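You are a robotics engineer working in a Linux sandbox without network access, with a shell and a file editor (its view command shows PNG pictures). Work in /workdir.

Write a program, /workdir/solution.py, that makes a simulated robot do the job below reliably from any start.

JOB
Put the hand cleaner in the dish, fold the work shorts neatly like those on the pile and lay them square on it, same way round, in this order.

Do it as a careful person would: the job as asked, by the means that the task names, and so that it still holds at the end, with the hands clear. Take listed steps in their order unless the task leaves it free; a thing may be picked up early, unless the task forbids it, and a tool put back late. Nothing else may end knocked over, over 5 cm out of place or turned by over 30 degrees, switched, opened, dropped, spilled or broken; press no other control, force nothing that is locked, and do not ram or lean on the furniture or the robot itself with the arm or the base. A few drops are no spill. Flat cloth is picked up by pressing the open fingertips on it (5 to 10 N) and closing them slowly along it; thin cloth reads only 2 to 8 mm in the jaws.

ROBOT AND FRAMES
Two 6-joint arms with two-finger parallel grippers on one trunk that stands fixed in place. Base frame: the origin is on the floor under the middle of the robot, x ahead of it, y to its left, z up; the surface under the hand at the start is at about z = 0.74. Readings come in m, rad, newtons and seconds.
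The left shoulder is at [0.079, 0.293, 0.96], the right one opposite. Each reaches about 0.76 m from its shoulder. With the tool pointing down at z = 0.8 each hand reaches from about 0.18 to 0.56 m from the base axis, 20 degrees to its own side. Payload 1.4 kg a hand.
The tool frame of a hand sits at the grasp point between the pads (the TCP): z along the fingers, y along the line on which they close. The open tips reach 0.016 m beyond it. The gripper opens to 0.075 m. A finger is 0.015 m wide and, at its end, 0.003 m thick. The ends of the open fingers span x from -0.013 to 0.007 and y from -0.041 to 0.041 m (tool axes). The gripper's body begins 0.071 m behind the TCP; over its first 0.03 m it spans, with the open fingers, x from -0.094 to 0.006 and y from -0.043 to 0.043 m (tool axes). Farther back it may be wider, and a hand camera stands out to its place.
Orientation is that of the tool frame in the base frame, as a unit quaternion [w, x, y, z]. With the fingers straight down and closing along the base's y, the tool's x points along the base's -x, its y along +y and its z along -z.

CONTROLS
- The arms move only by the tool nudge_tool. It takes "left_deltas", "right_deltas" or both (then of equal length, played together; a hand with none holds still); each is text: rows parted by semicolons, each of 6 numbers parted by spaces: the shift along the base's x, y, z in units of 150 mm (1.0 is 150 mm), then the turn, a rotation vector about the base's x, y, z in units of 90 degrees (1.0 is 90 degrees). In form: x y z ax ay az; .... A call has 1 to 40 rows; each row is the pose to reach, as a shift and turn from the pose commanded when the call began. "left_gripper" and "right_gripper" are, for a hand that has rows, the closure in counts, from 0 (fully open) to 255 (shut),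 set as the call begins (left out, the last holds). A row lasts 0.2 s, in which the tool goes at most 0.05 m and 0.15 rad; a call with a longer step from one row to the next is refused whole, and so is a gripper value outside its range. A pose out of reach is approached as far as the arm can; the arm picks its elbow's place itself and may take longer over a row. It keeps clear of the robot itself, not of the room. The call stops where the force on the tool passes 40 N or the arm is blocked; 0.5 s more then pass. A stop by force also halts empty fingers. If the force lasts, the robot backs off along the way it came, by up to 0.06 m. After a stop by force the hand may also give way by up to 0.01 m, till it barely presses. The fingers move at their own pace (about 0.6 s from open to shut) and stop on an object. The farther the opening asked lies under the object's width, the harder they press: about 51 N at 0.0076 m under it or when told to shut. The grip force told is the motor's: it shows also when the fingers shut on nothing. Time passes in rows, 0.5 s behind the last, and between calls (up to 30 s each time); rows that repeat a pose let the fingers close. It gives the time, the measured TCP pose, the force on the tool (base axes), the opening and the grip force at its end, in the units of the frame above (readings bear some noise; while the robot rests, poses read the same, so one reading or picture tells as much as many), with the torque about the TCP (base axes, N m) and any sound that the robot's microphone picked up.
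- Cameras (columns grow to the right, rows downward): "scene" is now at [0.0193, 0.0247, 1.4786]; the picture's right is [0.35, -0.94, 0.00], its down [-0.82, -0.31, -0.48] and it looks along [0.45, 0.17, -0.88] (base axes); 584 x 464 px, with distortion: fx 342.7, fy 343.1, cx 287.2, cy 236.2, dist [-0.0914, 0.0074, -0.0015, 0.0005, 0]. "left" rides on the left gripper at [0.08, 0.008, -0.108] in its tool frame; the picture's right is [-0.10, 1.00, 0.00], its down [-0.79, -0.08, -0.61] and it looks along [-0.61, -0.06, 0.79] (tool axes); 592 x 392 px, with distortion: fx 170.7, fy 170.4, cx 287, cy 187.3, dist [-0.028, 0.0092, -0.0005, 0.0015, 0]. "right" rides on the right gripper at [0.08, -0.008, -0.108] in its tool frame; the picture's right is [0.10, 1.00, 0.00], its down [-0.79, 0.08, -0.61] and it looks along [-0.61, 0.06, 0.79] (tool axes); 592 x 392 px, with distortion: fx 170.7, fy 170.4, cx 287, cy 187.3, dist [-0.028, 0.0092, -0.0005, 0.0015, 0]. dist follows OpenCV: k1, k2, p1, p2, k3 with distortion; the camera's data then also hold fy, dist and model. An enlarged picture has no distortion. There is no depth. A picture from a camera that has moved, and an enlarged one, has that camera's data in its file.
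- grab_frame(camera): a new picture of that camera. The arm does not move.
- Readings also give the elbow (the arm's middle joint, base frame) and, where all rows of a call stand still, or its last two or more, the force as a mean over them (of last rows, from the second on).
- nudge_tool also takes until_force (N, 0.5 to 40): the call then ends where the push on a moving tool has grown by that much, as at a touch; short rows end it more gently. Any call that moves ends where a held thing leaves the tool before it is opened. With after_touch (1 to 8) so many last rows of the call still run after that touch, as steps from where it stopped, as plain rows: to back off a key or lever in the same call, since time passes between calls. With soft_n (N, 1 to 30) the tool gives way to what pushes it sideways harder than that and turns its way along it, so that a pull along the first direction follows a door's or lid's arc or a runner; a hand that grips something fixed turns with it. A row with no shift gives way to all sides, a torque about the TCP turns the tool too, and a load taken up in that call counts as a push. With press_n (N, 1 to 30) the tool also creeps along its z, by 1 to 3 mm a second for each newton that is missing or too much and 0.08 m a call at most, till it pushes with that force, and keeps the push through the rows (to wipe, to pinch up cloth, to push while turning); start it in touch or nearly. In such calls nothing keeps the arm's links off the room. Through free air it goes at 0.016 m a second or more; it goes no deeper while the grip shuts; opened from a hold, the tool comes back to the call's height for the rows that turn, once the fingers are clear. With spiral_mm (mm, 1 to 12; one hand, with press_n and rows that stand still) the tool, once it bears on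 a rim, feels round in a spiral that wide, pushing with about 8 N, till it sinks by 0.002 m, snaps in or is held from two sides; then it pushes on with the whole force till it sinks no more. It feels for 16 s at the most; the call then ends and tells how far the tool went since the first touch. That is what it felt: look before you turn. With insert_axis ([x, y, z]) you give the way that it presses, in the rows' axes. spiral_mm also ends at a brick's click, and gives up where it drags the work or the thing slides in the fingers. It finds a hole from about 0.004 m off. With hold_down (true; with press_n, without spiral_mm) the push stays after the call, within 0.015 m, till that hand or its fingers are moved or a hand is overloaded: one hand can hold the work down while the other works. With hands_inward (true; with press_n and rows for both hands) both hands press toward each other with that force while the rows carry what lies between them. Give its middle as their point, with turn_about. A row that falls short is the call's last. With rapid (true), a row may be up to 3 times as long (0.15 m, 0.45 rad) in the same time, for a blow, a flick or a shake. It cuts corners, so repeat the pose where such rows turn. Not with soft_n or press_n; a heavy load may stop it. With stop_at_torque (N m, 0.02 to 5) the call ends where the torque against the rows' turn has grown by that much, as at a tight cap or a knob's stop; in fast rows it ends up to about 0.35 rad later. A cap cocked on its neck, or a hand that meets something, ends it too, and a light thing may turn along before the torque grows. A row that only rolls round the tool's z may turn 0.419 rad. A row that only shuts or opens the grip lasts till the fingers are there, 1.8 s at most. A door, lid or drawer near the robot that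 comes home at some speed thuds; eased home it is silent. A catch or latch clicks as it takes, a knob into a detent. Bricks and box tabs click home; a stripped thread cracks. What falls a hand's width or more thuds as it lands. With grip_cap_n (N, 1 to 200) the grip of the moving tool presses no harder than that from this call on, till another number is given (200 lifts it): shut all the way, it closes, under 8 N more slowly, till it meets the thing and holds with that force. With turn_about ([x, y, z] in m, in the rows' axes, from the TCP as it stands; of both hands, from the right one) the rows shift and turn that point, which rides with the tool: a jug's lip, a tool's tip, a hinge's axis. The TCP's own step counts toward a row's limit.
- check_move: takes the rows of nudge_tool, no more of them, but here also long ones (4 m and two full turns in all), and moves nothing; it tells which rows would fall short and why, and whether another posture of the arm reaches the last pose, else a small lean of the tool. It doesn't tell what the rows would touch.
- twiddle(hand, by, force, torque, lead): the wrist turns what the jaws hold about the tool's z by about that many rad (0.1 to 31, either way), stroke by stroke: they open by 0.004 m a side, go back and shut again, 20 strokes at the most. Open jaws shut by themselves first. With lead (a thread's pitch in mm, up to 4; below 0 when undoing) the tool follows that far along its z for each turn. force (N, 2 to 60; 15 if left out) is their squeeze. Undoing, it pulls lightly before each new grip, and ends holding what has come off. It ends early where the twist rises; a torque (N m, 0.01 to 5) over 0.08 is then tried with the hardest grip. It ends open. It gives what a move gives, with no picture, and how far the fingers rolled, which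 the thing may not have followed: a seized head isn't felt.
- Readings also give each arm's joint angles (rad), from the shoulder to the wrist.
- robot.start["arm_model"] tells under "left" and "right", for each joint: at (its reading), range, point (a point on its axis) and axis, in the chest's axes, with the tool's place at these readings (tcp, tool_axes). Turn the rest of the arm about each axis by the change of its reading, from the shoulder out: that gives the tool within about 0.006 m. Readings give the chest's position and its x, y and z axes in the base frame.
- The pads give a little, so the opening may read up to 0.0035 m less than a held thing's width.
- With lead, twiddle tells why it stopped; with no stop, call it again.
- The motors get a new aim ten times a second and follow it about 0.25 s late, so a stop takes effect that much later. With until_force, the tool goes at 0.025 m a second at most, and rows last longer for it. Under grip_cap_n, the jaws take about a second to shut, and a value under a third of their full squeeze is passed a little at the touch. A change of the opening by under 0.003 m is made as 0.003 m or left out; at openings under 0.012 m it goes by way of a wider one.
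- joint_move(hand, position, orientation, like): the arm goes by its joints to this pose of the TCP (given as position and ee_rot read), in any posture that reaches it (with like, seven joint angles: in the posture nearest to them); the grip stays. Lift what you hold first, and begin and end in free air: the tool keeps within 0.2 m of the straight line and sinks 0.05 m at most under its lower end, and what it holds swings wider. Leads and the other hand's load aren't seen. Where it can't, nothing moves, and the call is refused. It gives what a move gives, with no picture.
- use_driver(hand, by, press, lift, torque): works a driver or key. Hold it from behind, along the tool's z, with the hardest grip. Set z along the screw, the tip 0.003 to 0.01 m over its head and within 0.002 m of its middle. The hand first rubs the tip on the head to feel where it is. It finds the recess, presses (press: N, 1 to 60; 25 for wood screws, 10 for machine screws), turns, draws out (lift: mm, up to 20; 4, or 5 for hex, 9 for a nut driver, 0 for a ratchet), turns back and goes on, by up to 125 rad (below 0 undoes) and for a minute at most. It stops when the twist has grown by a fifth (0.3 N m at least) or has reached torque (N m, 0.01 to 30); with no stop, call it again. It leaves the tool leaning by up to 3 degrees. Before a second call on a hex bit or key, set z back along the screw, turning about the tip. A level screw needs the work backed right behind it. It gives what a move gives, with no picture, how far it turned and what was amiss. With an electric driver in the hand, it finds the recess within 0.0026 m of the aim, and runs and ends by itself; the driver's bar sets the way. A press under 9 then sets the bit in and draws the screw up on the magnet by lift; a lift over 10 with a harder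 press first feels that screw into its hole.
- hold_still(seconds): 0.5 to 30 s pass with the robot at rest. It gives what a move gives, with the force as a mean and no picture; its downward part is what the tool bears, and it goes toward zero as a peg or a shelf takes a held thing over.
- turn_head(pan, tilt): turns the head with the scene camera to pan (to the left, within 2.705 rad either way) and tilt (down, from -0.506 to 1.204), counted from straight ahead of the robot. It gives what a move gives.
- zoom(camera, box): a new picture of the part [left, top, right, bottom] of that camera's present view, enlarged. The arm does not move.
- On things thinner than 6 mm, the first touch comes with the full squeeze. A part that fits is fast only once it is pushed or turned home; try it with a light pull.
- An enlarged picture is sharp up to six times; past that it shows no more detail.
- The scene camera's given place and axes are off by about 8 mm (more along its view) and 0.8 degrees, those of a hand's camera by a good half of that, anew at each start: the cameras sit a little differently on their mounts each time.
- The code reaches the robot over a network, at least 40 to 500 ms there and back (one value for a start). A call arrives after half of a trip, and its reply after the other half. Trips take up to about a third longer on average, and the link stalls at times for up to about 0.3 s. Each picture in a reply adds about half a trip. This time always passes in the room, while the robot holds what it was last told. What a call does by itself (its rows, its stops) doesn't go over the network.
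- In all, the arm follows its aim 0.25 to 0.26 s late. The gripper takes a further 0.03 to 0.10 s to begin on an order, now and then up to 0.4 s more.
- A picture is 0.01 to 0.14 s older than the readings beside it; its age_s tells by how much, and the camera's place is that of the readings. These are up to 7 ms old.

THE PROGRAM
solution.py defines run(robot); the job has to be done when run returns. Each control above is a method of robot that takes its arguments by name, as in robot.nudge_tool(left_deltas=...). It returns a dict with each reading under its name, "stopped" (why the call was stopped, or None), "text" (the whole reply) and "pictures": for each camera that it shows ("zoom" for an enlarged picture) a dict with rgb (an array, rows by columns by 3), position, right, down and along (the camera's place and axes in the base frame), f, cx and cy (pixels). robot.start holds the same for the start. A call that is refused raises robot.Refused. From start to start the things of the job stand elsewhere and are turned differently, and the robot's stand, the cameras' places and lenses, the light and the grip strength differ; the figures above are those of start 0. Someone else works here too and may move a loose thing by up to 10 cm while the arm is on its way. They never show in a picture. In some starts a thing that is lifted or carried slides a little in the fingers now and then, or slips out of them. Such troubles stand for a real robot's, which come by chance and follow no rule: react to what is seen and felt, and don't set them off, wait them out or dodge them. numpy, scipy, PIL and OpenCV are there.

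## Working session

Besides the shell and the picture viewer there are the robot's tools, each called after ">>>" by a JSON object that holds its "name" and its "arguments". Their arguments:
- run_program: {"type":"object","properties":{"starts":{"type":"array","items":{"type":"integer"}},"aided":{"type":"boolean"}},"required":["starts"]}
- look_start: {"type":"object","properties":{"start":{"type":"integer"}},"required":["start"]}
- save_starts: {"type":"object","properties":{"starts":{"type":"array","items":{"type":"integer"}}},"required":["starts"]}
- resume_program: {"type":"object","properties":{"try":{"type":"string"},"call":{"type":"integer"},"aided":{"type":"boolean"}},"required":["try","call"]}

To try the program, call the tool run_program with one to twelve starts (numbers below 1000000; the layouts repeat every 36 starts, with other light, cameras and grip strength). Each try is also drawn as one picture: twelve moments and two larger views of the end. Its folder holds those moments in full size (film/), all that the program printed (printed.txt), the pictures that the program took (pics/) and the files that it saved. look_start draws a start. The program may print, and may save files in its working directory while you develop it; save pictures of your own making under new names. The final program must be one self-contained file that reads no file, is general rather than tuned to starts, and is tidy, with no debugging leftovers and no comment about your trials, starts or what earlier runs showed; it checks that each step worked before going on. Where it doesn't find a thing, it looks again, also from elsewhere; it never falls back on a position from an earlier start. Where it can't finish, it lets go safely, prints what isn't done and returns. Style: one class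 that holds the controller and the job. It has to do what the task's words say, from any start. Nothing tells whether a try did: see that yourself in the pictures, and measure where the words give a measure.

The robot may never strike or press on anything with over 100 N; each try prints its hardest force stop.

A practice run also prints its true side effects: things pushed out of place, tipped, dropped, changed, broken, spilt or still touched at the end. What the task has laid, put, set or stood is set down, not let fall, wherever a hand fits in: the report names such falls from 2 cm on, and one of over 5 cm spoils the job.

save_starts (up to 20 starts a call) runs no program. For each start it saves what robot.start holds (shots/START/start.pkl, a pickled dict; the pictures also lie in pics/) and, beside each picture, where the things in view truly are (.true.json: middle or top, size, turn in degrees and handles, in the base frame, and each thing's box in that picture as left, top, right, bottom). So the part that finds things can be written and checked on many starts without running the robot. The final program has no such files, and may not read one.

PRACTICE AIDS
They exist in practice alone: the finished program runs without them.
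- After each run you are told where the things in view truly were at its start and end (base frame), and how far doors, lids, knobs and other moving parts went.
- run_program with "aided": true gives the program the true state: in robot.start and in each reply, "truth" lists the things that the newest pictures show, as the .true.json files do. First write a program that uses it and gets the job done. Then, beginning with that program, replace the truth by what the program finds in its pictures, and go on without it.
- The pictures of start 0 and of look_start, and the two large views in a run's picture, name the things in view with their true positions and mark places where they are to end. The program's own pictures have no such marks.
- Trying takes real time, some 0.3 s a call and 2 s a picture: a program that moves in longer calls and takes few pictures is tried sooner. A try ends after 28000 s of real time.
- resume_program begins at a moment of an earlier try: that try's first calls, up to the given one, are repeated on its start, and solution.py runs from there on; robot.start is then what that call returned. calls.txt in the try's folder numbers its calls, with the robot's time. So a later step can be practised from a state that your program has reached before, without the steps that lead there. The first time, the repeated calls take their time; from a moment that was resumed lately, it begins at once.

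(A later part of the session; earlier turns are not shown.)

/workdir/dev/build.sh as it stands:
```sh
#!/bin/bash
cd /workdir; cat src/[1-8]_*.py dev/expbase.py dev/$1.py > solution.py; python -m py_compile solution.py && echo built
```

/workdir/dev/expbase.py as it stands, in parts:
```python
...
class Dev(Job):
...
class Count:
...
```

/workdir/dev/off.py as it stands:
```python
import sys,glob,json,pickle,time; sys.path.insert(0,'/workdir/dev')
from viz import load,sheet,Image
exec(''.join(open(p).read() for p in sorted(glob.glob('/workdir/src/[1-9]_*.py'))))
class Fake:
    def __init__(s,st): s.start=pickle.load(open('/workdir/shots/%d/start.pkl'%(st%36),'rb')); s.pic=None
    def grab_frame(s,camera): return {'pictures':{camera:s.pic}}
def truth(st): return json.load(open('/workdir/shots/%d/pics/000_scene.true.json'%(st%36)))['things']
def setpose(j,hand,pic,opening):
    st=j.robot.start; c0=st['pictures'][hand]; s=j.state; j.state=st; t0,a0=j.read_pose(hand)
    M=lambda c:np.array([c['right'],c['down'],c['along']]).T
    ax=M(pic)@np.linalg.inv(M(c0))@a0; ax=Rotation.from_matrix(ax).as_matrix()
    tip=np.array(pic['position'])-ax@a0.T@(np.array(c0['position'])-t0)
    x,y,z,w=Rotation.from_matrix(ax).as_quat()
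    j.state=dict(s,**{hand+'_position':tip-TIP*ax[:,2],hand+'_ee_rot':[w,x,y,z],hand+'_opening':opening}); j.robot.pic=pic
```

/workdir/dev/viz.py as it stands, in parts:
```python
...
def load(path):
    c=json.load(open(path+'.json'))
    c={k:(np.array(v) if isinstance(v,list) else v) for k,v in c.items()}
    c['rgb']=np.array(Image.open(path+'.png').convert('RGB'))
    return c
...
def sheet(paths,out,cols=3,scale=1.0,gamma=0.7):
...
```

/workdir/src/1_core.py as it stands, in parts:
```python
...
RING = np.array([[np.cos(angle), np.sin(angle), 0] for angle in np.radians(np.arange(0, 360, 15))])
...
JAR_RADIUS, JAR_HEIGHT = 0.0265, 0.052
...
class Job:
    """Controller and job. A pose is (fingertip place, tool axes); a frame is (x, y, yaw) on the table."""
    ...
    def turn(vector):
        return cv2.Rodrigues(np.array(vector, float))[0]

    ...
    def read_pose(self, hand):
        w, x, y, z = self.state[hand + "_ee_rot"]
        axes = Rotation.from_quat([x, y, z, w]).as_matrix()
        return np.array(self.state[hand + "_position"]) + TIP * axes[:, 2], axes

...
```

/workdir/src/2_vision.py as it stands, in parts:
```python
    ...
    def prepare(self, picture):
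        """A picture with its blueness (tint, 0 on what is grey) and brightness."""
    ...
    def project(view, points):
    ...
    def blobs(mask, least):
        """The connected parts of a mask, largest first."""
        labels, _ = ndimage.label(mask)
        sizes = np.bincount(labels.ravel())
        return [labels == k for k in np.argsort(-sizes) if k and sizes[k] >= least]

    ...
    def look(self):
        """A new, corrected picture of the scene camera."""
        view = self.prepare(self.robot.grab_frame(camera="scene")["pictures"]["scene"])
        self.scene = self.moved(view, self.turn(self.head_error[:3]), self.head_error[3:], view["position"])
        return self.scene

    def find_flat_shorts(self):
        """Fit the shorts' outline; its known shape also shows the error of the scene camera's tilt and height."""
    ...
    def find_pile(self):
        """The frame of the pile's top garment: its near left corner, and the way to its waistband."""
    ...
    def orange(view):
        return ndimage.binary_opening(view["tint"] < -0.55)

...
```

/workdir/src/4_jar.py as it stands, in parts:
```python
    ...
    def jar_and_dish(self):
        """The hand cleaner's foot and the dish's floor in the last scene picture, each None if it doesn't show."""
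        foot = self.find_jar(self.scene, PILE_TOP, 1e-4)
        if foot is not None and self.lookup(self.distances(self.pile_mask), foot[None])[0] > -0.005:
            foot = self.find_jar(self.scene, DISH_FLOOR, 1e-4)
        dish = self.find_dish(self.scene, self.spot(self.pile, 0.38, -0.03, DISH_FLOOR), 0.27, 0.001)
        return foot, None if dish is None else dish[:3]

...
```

View /workdir/pics/a.png

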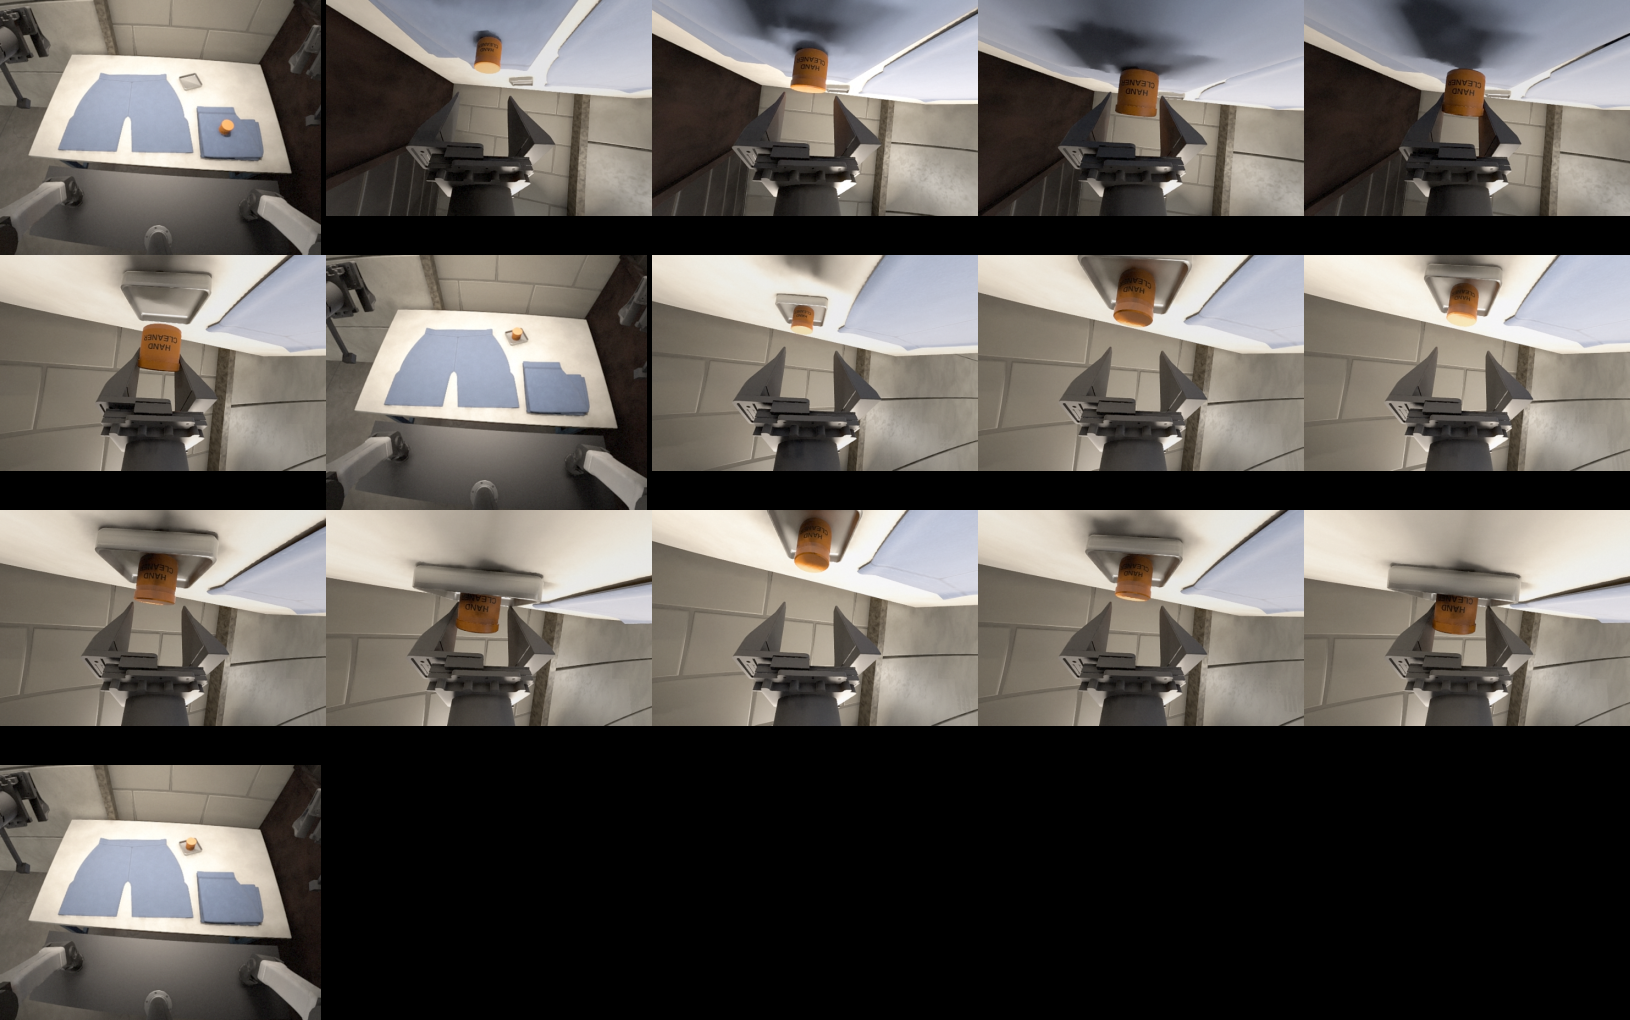

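```bash
cd /workdir/dev; cat > t10.py <<'E'
from off import *
import re
for d in sorted(glob.glob('/workdir/runs/0[23]*_start*')):
    if d.split('/')[-1][:3] not in ('026','027','030'): continue
    st=int(re.search(r'start(\d+)',d).group(1)); o=d[14:]
    for p in sorted(glob.glob(d+'/pics/*scene.png'))[1:4]:
        j=Job(Fake(st)); j.robot.pic=load(p[:-4]); j.look()
        if j.find_flat_shorts() and j.find_pile():
            f,di=j.jar_and_dish(); o+=' | %s z%.3f d%s s%.2f'%(p.split('/')[-1][:3],f[2],((f-di)[:2]*1000).round(),j.dish_report[1])
    print(o)
E
python t10.py
```

```text
026_start1 | 003 z0.772 d[-363. -146.] s0.88 | 041 z0.744 d[ -6. -17.] s0.69
026_start28 | 004 z0.772 d[-264.    2.] s0.88 | 040 z0.744 d[ 0. -1.] s0.76
026_start31 | 003 z0.772 d[-294. -176.] s0.89 | 036 z0.744 d[-22. -14.] s0.74
026_start35 | 003 z0.772 d[-333.  -76.] s0.91 | 043 z0.744 d[-10. -18.] s0.68
026_start5 | 003 z0.772 d[-263.  -97.] s0.92 | 045 z0.744 d[ 2. -2.] s0.83
026_start7 | 003 z0.772 d[-304.  -49.] s0.89 | 037 z0.744 d[-1. -2.] s0.78
027_start17 | 003 z0.772 d[-251. -128.] s0.92 | 032 z0.744 d[ 2. -2.] s0.79 | 033 z0.744 d[ 2. -1.] s0.79
027_start31 | 003 z0.772 d[-294. -176.] s0.89 | 034 z0.744 d[-0.  1.] s0.77 | 035 z0.744 d[-0.  0.] s0.76
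027_start35 | 003 z0.772 d[-332.  -76.] s0.92 | 034 z0.744 d[-1. -0.] s0.79 | 035 z0.744 d[-1. -0.] s0.79
027_start4 | 003 z0.772 d[-271.  -84.] s0.89 | 038 z0.744 d[-1.  1.] s0.77 | 039 z0.744 d[-2.  0.] s0.77
030_start0 | 003 z0.772 d[-253. -106.] s0.93 | 034 z0.744 d[-0. -3.] s0.81
030_start10 | 003 z0.772 d[-269. -118.] s0.83 | 033 z0.744 d[3. 3.] s0.76
030_start17 | 003 z0.772 d[-251. -128.] s0.92 | 033 z0.744 d[-3. -2.] s0.79
030_start25 | 003 z0.772 d[-306. -153.] s0.91 | 031 z0.744 d[-39.   8.] s0.83 | 072 z0.744 d[3. 1.] s0.83
030_start32 | 003 z0.772 d[-245. -160.] s0.88 | 031 z0.744 d[3. 2.] s0.75
030_start5 | 003 z0.772 d[-262.  -97.] s0.92 | 030 z0.744 d[ 2. -2.] s0.81
```

```bash
cd /workdir/dev; cat > t11.py <<'E'
from off import *
d='/workdir/runs/030_start25/pics/'
ims=[]
for n in ('031','072'):
    j=Job(Fake(25)); j.robot.pic=load(d+n+'_scene'); j.look(); j.find_flat_shorts(); j.find_pile(); f,di=j.jar_and_dish(); print(f,di,j.dish_report[0])
    x,_,model=j.dish_report; c=j.project(j.scene,di).astype(int); im=cv2.resize(j.scene['rgb'][c[1]-40:c[1]+30,c[0]-40:c[0]+40],None,fx=5,fy=5,interpolation=cv2.INTER_CUBIC)
    P=x[:3]+model[0].reshape(-1,3)@j.turn([0,0,x[5]]).T
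    for q in np.r_[j.project(j.scene,P),j.project(j.scene,f+JAR_RADIUS*RING)]: cv2.circle(im,tuple(((q-c+[40.5,40.5])*5).astype(int)),1,(255,0,0),-1)
    ims.append(im)
for n in ('021','039'): ims.append(np.array(Image.open(d+n+'_right.png').convert('RGB'))[:350,100:500])
sheet(ims,'/workdir/pics/a.png',4,1)
E
python t11.py
```

```text
[ 0.67341592 -0.12083122  0.74399983] [ 0.71211947 -0.12885477  0.74403369] [ 7.12119473e-01 -1.28854771e-01  7.44033693e-01 -5.21896961e-04
 -1.28032098e-04  1.98661924e+00]
[ 0.71676329 -0.12788747  0.74399983] [ 0.71416499 -0.12917104  0.74402969] [ 7.14164992e-01 -1.29171044e-01  7.44029691e-01 -5.01646699e-04
  5.38708833e-05 -1.14924728e+00]
```

View /workdir/pics/a.png

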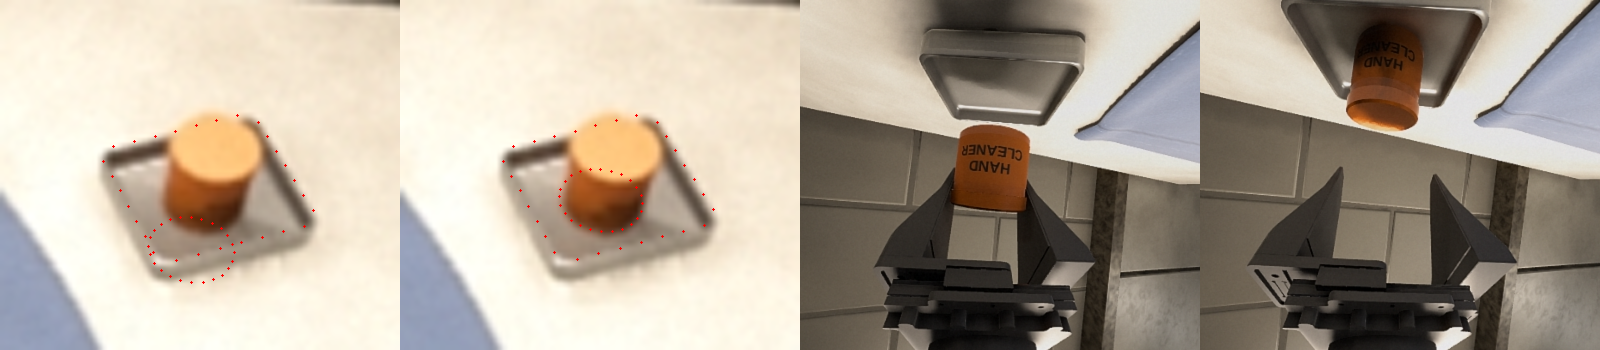

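```bash
cd /workdir/dev; python - <<'E'
from off import *
j=Job(Fake(25)); j.robot.pic=load('/workdir/runs/030_start25/pics/031_scene'); v=j.look(); j.find_flat_shorts()
c=j.project(j.scene,np.array([0.714,-0.129,0.744])).astype(int)
for r in range(c[1]-20,c[1]+12,2): print(v['rgb'][r,c[0]+2],round(float(v['tint'][r,c[0]+2]),2),end=' | ')
print()
# lid tint and table tint over all start pictures
for st in range(36):
    j=Job(Fake(st)); v=j.prepare(j.robot.start['pictures']['scene']); m=j.orange(v); b=j.blobs(m,30)
    hot=(v['rgb'][...,0]>235)&~ndimage.binary_dilation(m,iterations=12)
    print(st,'%.2f'%np.percentile(v['tint'][b[0]],85) if b else '-',('%.2f'%np.percentile(v['tint'][hot],0.5)) if hot.sum()>50 else '-',end=' | ')
E
```

```text
[249 236 215] 0.04 | [255 233 202] -0.05 | [247 199 140] -0.34 | [254 198 125] -0.49 | [255 199 126] -0.49 | [255 201 128] -0.47 | [255 200 128] -0.47 | [255 204 132] -0.45 | [250 184 116] -0.57 | [151  73  25] -1.23 | [137  68  29] -1.18 | [99 45 12] -1.31 | [88 43 16] -1.13 | [88 48 24] -0.78 | [143 120 102] -0.15 | [152 136 119] -0.04 | 
0 -1.04 0.00 | 1 -1.01 - | 2 -0.75 0.05 | 3 -1.01 0.04 | 4 -0.96 0.01 | 5 -1.02 -0.01 | 6 -0.86 0.00 | 7 -1.01 0.14 | 8 -0.98 0.06 | 9 -1.02 0.03 | 10 -0.93 -0.01 | 11 -0.99 0.01 | 12 -0.96 0.01 | 13 -0.89 0.04 | 14 -0.98 0.07 | 15 -1.07 -0.01 | 16 -1.02 0.04 | 17 -0.98 0.07 | 18 -0.74 -0.01 | 19 -0.81 0.06 | 20 -0.96 0.04 | 21 -1.00 -0.02 | 22 -0.97 0.06 | 23 -0.90 -0.01 | 24 -0.90 0.04 | 25 -0.78 0.01 | 26 -1.07 0.06 | 27 -1.00 0.05 | 28 -0.96 0.06 | 29 -1.03 0.06 | 30 -0.92 0.00 | 31 -0.97 - | 32 -0.96 0.05 | 33 -0.99 0.04 | 34 -0.95 -0.01 | 35 -0.85 0.02 | 
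```

```bash
cd /workdir; grep -E "^ ! (79|8[0-9]|9[0-9]|12[0-9]) " runs/030_start5/printed.txt | cut -c1-62 | awk '{print $2,$3,$14,$15,$16}' | tr '\n' ';'; grep waistband runs/030_start5/printed.txt; python - <<'E'
import sys; sys.path.insert(0,'dev')
from viz import *
import glob
p=sorted(glob.glob('runs/030_start5/film/*.png'))[-4:-1]
sheet([np.array(Image.open(q).convert('RGB'))[150:464,150:584] for q in p],'pics/a.png',3,1.2)
E
```

```text
79 left can  ;80 left can  ;81 left can  ;83 left can  ;84 left can  ;85 left can  ;86 left can  ;87 left can  ;88 left can  ;89 left can  ;90 left can  ;91 left can  ;92 left can  ;93 left can  ;94 left can  ;96 left can  ;97 left can  ;98 left can  ;99 left can  ;120 left ca  ;120 right c  ;123 left ca  ;124 left ca  ;125 left ca  ;126 left ca  ;127 left ca  ;128 left ca  ;   waistband [ 0.299 -0.016] near [ 0.058 -0.012] [ 0.063 -0.049  0.061 -0.273]
   waistband [ 0.284 -0.021] near [ 0.032 -0.004] [ 0.048 -0.049  0.037 -0.265]
   waistband [ 0.283 -0.033] near [0.019 0.003] [ 0.045 -0.049  0.02  -0.256]
   waistband [ 0.282 -0.044] near [0.005 0.013] [ 0.045 -0.049  0.009 -0.248]
   waistband [ 0.279 -0.046] near [-0.006  0.022] [ 0.044 -0.048  0.007 -0.246]
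```

View /workdir/pics/a.png

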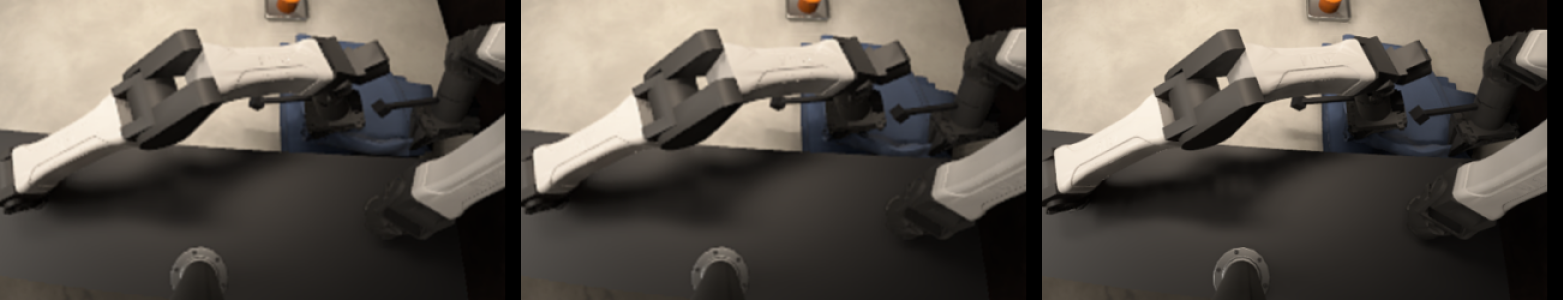

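```bash
cd /workdir; tail -12 runs/030_start5/calls.txt | tr '\n' ';'; cat > dev/e8.py <<'E'
def run(robot):
    s=Dev(Count(robot),load='/workdir/runs/030_start5/held.pkl')
    print(s.read_pose('left'),s.state['left_joint angles'],s.state['left_elbow'])
    for d in ('0 0 0 0 0 0','0 0 0.1 0 0 0','0 0 0.3 0 0 0','0.1 0 0 0 0 0','0 0.1 0 0 0 0','0 -0.1 0 0 0 0','-0.05 0 0 0 0 0','0 0 0 0 0.09 0','0 0 0 0 -0.09 0','0 0 0 0.09 0 0','0 0 0 -0.09 0 0','0 0 0 0 0 0.09','0 0 0 0 0 -0.09'):
        print(d,robot.check_move(left_deltas=d)['text'][:230].replace('\n',' '))
E
dev/build.sh e8
```

```text
120 141.9 s nudge_tool;121 141.9 s grab_frame;122 147.8 s nudge_tool;123 148.6 s nudge_tool;124 149.3 s nudge_tool;125 150.1 s nudge_tool;126 150.9 s nudge_tool;127 151.7 s nudge_tool;128 152.5 s nudge_tool;129 154.9 s nudge_tool;130 158.6 s nudge_tool;131 158.6 s zoom;built
```

>>> {"name": "resume_program", "arguments": {"try": "030_start5", "call": 122, "aided": true}}

```text
start 5: the program ran to its end; ended at 149 s after 13 calls; force stops 0; side effects: work shorts is still touched; picture: runs/032_start5/film.png
truly, at the start (base frame, m): hand cleaner middle [0.306, -0.27, 0.798], turned -90.0 degrees; dish top [0.568, -0.177, 0.744], turned -89.0 degrees; blue work shorts middle [0.46, 0.252, 0.743], its own corners (two of the hem, then the upper outer ends) [[0.182, 0.534, 0.747], [0.267, -0.095, 0.746], [0.726, 0.088, 0.747], [0.673, 0.477, 0.751]], the middle of its top edge [0.7, 0.284, 0.742], 100% lying open; folded blue shorts middle [0.31, -0.314, 0.764], turned -89.0 degrees; folded blue shorts middle [0.29, -0.317, 0.748], turned -92.0 degrees; dish middle [0.568, -0.177, 0.75], turned -89.0 degrees
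truly, at the end (base frame, m): hand cleaner middle [0.567, -0.18, 0.77], turned -30.0 degrees; dish top [0.568, -0.177, 0.744], turned -89.0 degrees; blue work shorts middle [0.285, -0.312, 0.782], its own corners (two of the hem, then the upper outer ends) [[0.316, -0.468, 0.771], [0.322, -0.5, 0.773], [0.436, -0.402, 0.775], [0.424, -0.376, 0.79]], the middle of its top edge [0.453, -0.204, 0.778], 30% lying open; folded blue shorts middle [0.29, -0.317, 0.748], turned -92.0 degrees; folded blue shorts middle [0.308, -0.314, 0.764], turned -89.0 degrees; dish middle [0.568, -0.177, 0.75], turned -89.0 degrees
(array([ 0.206, -0.206,  0.787]), array([[ 0.013,  0.958, -0.287],
       [ 0.934, -0.114, -0.338],
       [-0.356, -0.264, -0.896]])) [1.183, 1.127, 0.0, 0.824, 0.969, 1.168, -0.408] [0.158, 0.061, 1.073]
0 0 0 0 0 0 every row is in reach
0 0 0.1 0 0 0 every row is in reach
0 0 0.3 0 0 0 left hand would fall short: row 1 (row 1: the arm would meet the robot's body; short by 0.027 m and 0.0 rad; no clear posture reaches the last pose from here)
0.1 0 0 0 0 0 every row is in reach
0 0.1 0 0 0 0 every row is in reach
0 -0.1 0 0 0 0 every row is in reach
-0.05 0 0 0 0 0 left hand would fall short: row 1 (row 1: the arm would meet the robot's body; short by 0.008 m and 0.0 rad; no clear posture reaches the last pose from here; it does with the tool turned by [-0.175, 0.192, 0.035] rad about the ba
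0 0 0 0 0.09 0 every row is in reach
0 0 0 0 -0.09 0 left hand would fall short: row 1 (row 1: the arm would meet the robot's body; short by 0.0 m and 0.14 rad; no clear posture reaches the last pose from here; it does with the tool turned by [0.0, 0.262, -0.052] rad about the base 
0 0 0 0.09 0 0 every row is in reach
0 0 0 -0.09 0 0 every row is in reach
0 0 0 0 0 0.09 left hand would fall short: row 1 (row 1: the arm would meet the robot's body; short by 0.0 m and 0.105 rad; no clear posture reaches the last pose from here; it does with the tool turned by [-0.035, 0.262, -0.052] rad about the b
0 0 0 0 0 -0.09 left hand would fall short: row 1 (row 1: the arm would meet the robot's body; short by 0.0 m and 0.14 rad; no clear posture reaches the last pose from here; it does with the tool turned by [-0.244, 0.052, 0.105] rad about the bas
```

```bash
cd /workdir; ls; ls dev src; cat src/1_core.py
```

```text
__pycache__
dev
pics
runs
shots
solution.py
src
start0
dev:
base.py
build.sh
c1.py
cal.pkl
count
e1.py
e2.py
e3.py
e4.py
e5.py
e6.py
e7.py
e8.py
expbase.py
k2.py
k3.py
k4.py
k5.py
kin.py
last.py
off.py
res.py
s.py
t1.py
t10.py
t11.py
t2.py
t3.py
t4.py
t5.py
t6.py
t7.py
t8.py
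t9.py
v1.py
v2.py
v3.py
v4.py
v5.py
viz.py
z.py

src:
1_core.py
2_vision.py
3_cloth.py
4_jar.py
"""Put the hand cleaner in the dish, then fold the work shorts and lay them on the pile."""
import re

import cv2
import numpy as np
from scipy import ndimage, optimize
from scipy.spatial.transform import Rotation

HANDS = ("left", "right")
UP = np.array([0.0, 0.0, 1.0])
RING = np.array([[np.cos(angle), np.sin(angle), 0] for angle in np.radians(np.arange(0, 360, 15))])
JOINTS = [0, 1, 3, 4, 5, 6]     # the entries of the joint readings that move
TIP = 0.016                     # from the TCP to the fingertips
WIDE = 0.075                    # the widest opening

TABLE = 0.74
CLOTH_TOP = TABLE + 0.004
PILE_TOP = TABLE + 0.032
DISH_FLOOR, DISH_RIM = TABLE + 0.004, TABLE + 0.02
DISH_HALF = np.array([0.055, 0.05])
JAR_RADIUS, JAR_HEIGHT = 0.0265, 0.052
JAR_GRIP = 0.036                # the height above its foot at which the hand cleaner is held

# The left half of the flat shorts: (from the hem, from the centre line), crotch first.
HALF = np.array([[191, 0], [179, 12], [158, 18], [0, 35], [0, 317], [167, 303], [192, 287], [248, 281],
                 [300, 267], [348, 249], [398, 226], [445, 200], [485, 197], [481, 150], [481, 0]]) / 1000
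OUTLINE = np.r_[HALF, HALF[-2:0:-1] * [1, -1]]
LENGTH = 0.481
FOLDED_LENGTH, FOLDED_WIDTH = 0.272, 0.317
FOLD_AT = 0.20                  # how far from the hem the shorts are folded across
FOLD_ROLL = 0.012               # the width that the round of the lengthwise fold takes up
HOLDS = 0.001                   # the least opening of fingers that hold cloth

# Top views of the table: the x of each row and the y of each column.
CELL = 0.002
GRID = np.dstack(np.meshgrid(np.arange(0.08, 0.96, CELL), np.arange(-0.70, 0.82, CELL), indexing="ij"))


class Job:
    """Controller and job. A pose is (fingertip place, tool axes); a frame is (x, y, yaw) on the table."""

    def __init__(self, robot):
        self.robot = robot
        self.state = robot.start
        self.arms = {hand: self.read_arm(robot.start, hand) for hand in HANDS}
        self.shift = {hand: np.zeros(3) for hand in HANDS}      # true fingertip place less the one read
        self.skew = {hand: np.eye(3) for hand in HANDS}         # true tool axes in those read
        self.mount = {hand: None for hand in HANDS}             # error of the hand camera's place, tool axes
        self.head_error = np.zeros(6)                           # turn and shift of the scene camera
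        self.scene = self.shorts = self.pile = None
        self.landmarks = []
        for hand in HANDS:
            self.fit_mount(hand, self.prepare(robot.start["pictures"][hand]))

    # ---------------------------------------------------------------- geometry

    @staticmethod
    def turn(vector):
        return cv2.Rodrigues(np.array(vector, float))[0]

    @staticmethod
    def between(first, second):
        """The rotation vector that takes the first axes to the second."""
        return Rotation.from_matrix(second @ first.T).as_rotvec()

    @staticmethod
    def attitude(heading, pitch=0.0, lean=0.0):
        """Tool axes from degrees: fingers down, closing across the heading, then pitched along it and leant left."""
        return Rotation.from_euler("ZXY", [heading, lean, -pitch], degrees=True).as_matrix() @ np.diag([-1.0, 1, -1])

    @staticmethod
    def along(heading):
        return np.array([np.cos(np.radians(heading)), np.sin(np.radians(heading)), 0.0])

    def spot(self, frame, u, v, z):
        """The place that lies u along and v to the left in a frame."""
        return np.array([frame[0], frame[1], z]) + u * self.along(frame[2]) + v * self.along(frame[2] + 90)

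    def local(self, frame, points):
        """The (u, v) of places in a frame."""
        axes = np.array([self.along(frame[2])[:2], self.along(frame[2] + 90)[:2]])
        return (points[..., :2] - frame[:2]) @ axes.T

    def bearing(self, hand, place):
        """Direction in degrees and distance of a place from an arm's base."""
        x, y = place[:2] - self.arms[hand]["point"][0, :2]
        return np.degrees(np.arctan2(y, x)), np.hypot(x, y)

    # -------------------------------------------------------------- kinematics

    @staticmethod
    def read_arm(start, hand):
        model, chest = start["arm_model"][hand], np.array(start["chest position"])
        arm = {key: np.array(model[key])[JOINTS] for key in ("at", "range", "point", "axis")}
        arm["point"] += chest
        arm["axis"] /= np.linalg.norm(arm["axis"], axis=1)[:, None]
        arm["range"] += [0.09, -0.09]
        arm["range"][2] = 0.7, 2.75     # the elbow stays short of stretched and of folded
        arm["axes"] = Rotation.from_matrix(np.array(model["tool_axes"]).T).as_matrix()
        arm["tip"] = np.array(model["tcp"]) + chest + TIP * arm["axes"][:, 2]
        return arm

    def forward(self, hand, joints):
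        """Fingertip place, tool axes and Jacobian at these joint angles."""
        arm = self.arms[hand]
        turn, shift, points, axes = np.eye(3), np.zeros(3), [], []
        for point, axis, change in zip(arm["point"], arm["axis"], joints - arm["at"]):
            points.append(turn @ point + shift)
            axes.append(turn @ axis)
            step = self.turn(axis * change)
            shift = shift + turn @ (point - step @ point)
            turn = turn @ step
        tip = turn @ arm["tip"] + shift
        return tip, turn @ arm["axes"], np.c_[np.cross(axes, tip - points), axes].T

    def nearest(self, hand, pose, joints):
        """The pose in reach that keeps the fingertips' place and gives up as little of the attitude as it can."""
        low, high = self.arms[hand]["range"].T
        weight = np.repeat([50.0, 1.0], 3)
        joints = np.clip(joints, low, high)
        for _ in range(60):
            tip, axes, jacobian = self.forward(hand, joints)
            error = weight * np.r_[pose[0] - tip, self.between(axes, pose[1])]
            jacobian, free = weight[:, None] * jacobian, np.ones(6, bool)
            while True:
                used = jacobian * free
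                step = np.linalg.solve(used.T @ used + 0.02 * np.eye(6), used.T @ error)
                barred = (joints <= low) & (step < 0) | (joints >= high) & (step > 0)
                if not barred.any():
                    break
                free &= ~barred
            if np.abs(step).max() < 3e-4:
                break
            joints = np.clip(joints + step * min(1.0, 0.15 / np.abs(step).max()), low, high)
        return (tip, axes), joints

    # ------------------------------------------------------------------ motion

    def read_pose(self, hand):
        w, x, y, z = self.state[hand + "_ee_rot"]
        axes = Rotation.from_quat([x, y, z, w]).as_matrix()
        return np.array(self.state[hand + "_position"]) + TIP * axes[:, 2], axes

    def pose(self, hand):
        """Where the hand is believed to be: its readings with what its camera last showed of their error."""
        tip, axes = self.read_pose(hand)
        return tip + self.shift[hand], axes @ self.skew[hand]

    def opening(self, hand):
        return self.state[hand + "_opening"]

    def subdivide(self, paths, step, angle):
        """Paths of equal length, from their second pose on, in steps no longer than these."""
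        rows = {hand: [] for hand in paths}
        for legs in zip(*(zip(path, path[1:]) for path in paths.values())):
            turns = [self.between(a[1], b[1]) for a, b in legs]
            lengths = [np.linalg.norm(b[0] - a[0]) / step for a, b in legs]
            count = int(max(lengths + [np.linalg.norm(turn) / angle for turn in turns])) + 1
            for hand, (a, b), turn in zip(paths, legs, turns):
                rows[hand] += [(a[0] + t * (b[0] - a[0]), self.turn(t * turn) @ a[1])
                               for t in np.arange(1, count + 1) / count]
        return rows

    def feasible(self, hand, path):
        joints = np.array(self.state[hand + "_joint angles"])[JOINTS]
        poses = []
        for pose in path:
            pose, joints = self.nearest(hand, pose, joints)
            poses.append(pose)
        return poses

    def send(self, rows, opening=None, **options):
        """One call. Rows count from the pose that is read, so the arm's present sag is carried along."""
        for hand, poses in rows.items():
            start, start_axes = self.read_pose(hand)
            deltas = [np.r_[(tip - start - TIP * (axes - start_axes)[:, 2]) / 0.15,
                            self.between(start_axes, axes) / (np.pi / 2)] for tip, axes in poses]
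            options[hand + "_deltas"] = "; ".join(" ".join("%.5f" % v for v in row) for row in deltas)
            if opening is not None:
                options[hand + "_gripper"] = int(255 * (1 - opening / WIDE))
        self.state = self.robot.nudge_tool(**options)

    def move(self, goals, speed=0.22, opening=None):
        """Take the hands together through their poses (one, or a list), at m/s. True if they came through."""
        paths = {}
        for hand, goal in goals.items():
            poses = goal if isinstance(goal, list) else [goal]
            paths[hand] = [self.read_pose(hand)] + [(tip - self.shift[hand], axes @ self.skew[hand].T)
                                                    for tip, axes in poses]
        step = 0.2 * speed
        paths = {hand: self.feasible(hand, path) for hand, path in self.subdivide(paths, step, 0.14).items()}
        for _ in range(6):
            rows = self.subdivide({hand: [self.read_pose(hand)] + path for hand, path in paths.items()}, 0.047, 0.147)
            self.send({hand: poses[:40] for hand, poses in rows.items()}, opening)
            if self.state["stopped"]:
                return False
            short = re.search(r"out of reach.*?row (\d+)", self.state["text"])
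            paths = {hand: poses[int(short.group(1)) if short else 40:] for hand, poses in rows.items()}
            if not all(paths.values()):
                return not short
        return False

    def miss(self, hand, goal):
        """How far the hand is from the nearest pose in reach; a turn counts as the way of a point 0.12 m off."""
        goal = self.feasible(hand, [(goal[0] - self.shift[hand], goal[1] @ self.skew[hand].T)])[0]
        tip, axes = self.read_pose(hand)
        return max(np.linalg.norm(goal[0] - tip), 0.12 * np.linalg.norm(self.between(axes, goal[1])))

    def settle(self, goals, within=0.003):
        """Work off what friction and sag leave between the hands and their poses."""
        for _ in range(4):
            goals = {hand: goal for hand, goal in goals.items() if self.miss(hand, goal) > within}
            if not goals or not self.move(goals, 0.1):
                break

    def stay(self, hands, rows, opening=None, **options):
        self.send({hand: [self.read_pose(hand)] * rows for hand in hands}, opening, **options)

    def rise(self, hands, height, speed=0.15, opening=None):
        return self.move({hand: (self.pose(hand)[0] + height * UP, self.pose(hand)[1]) for hand in hands},
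                         speed, opening)

    def park(self, hands=HANDS):
        """Lift the hands out of the scene camera's way."""
        goals = {}
        for hand in hands:
            side = 1 if hand == "left" else -1
            tip, axes = self.pose(hand)
            if tip[2] < 1.12 or side * tip[1] < 0.3:
                first = np.array([np.clip(tip[0], 0.33, 0.55), tip[1], max(tip[2], 0.88)])
                goals[hand] = [(first, axes), (np.array([0.38, 0.31 * side, 1.02]), self.attitude(0, 30)),
                               (np.array([0.40, 0.35 * side, 1.2]), self.attitude(8 * side, 70))]
        if goals:
            self.move(goals)
```

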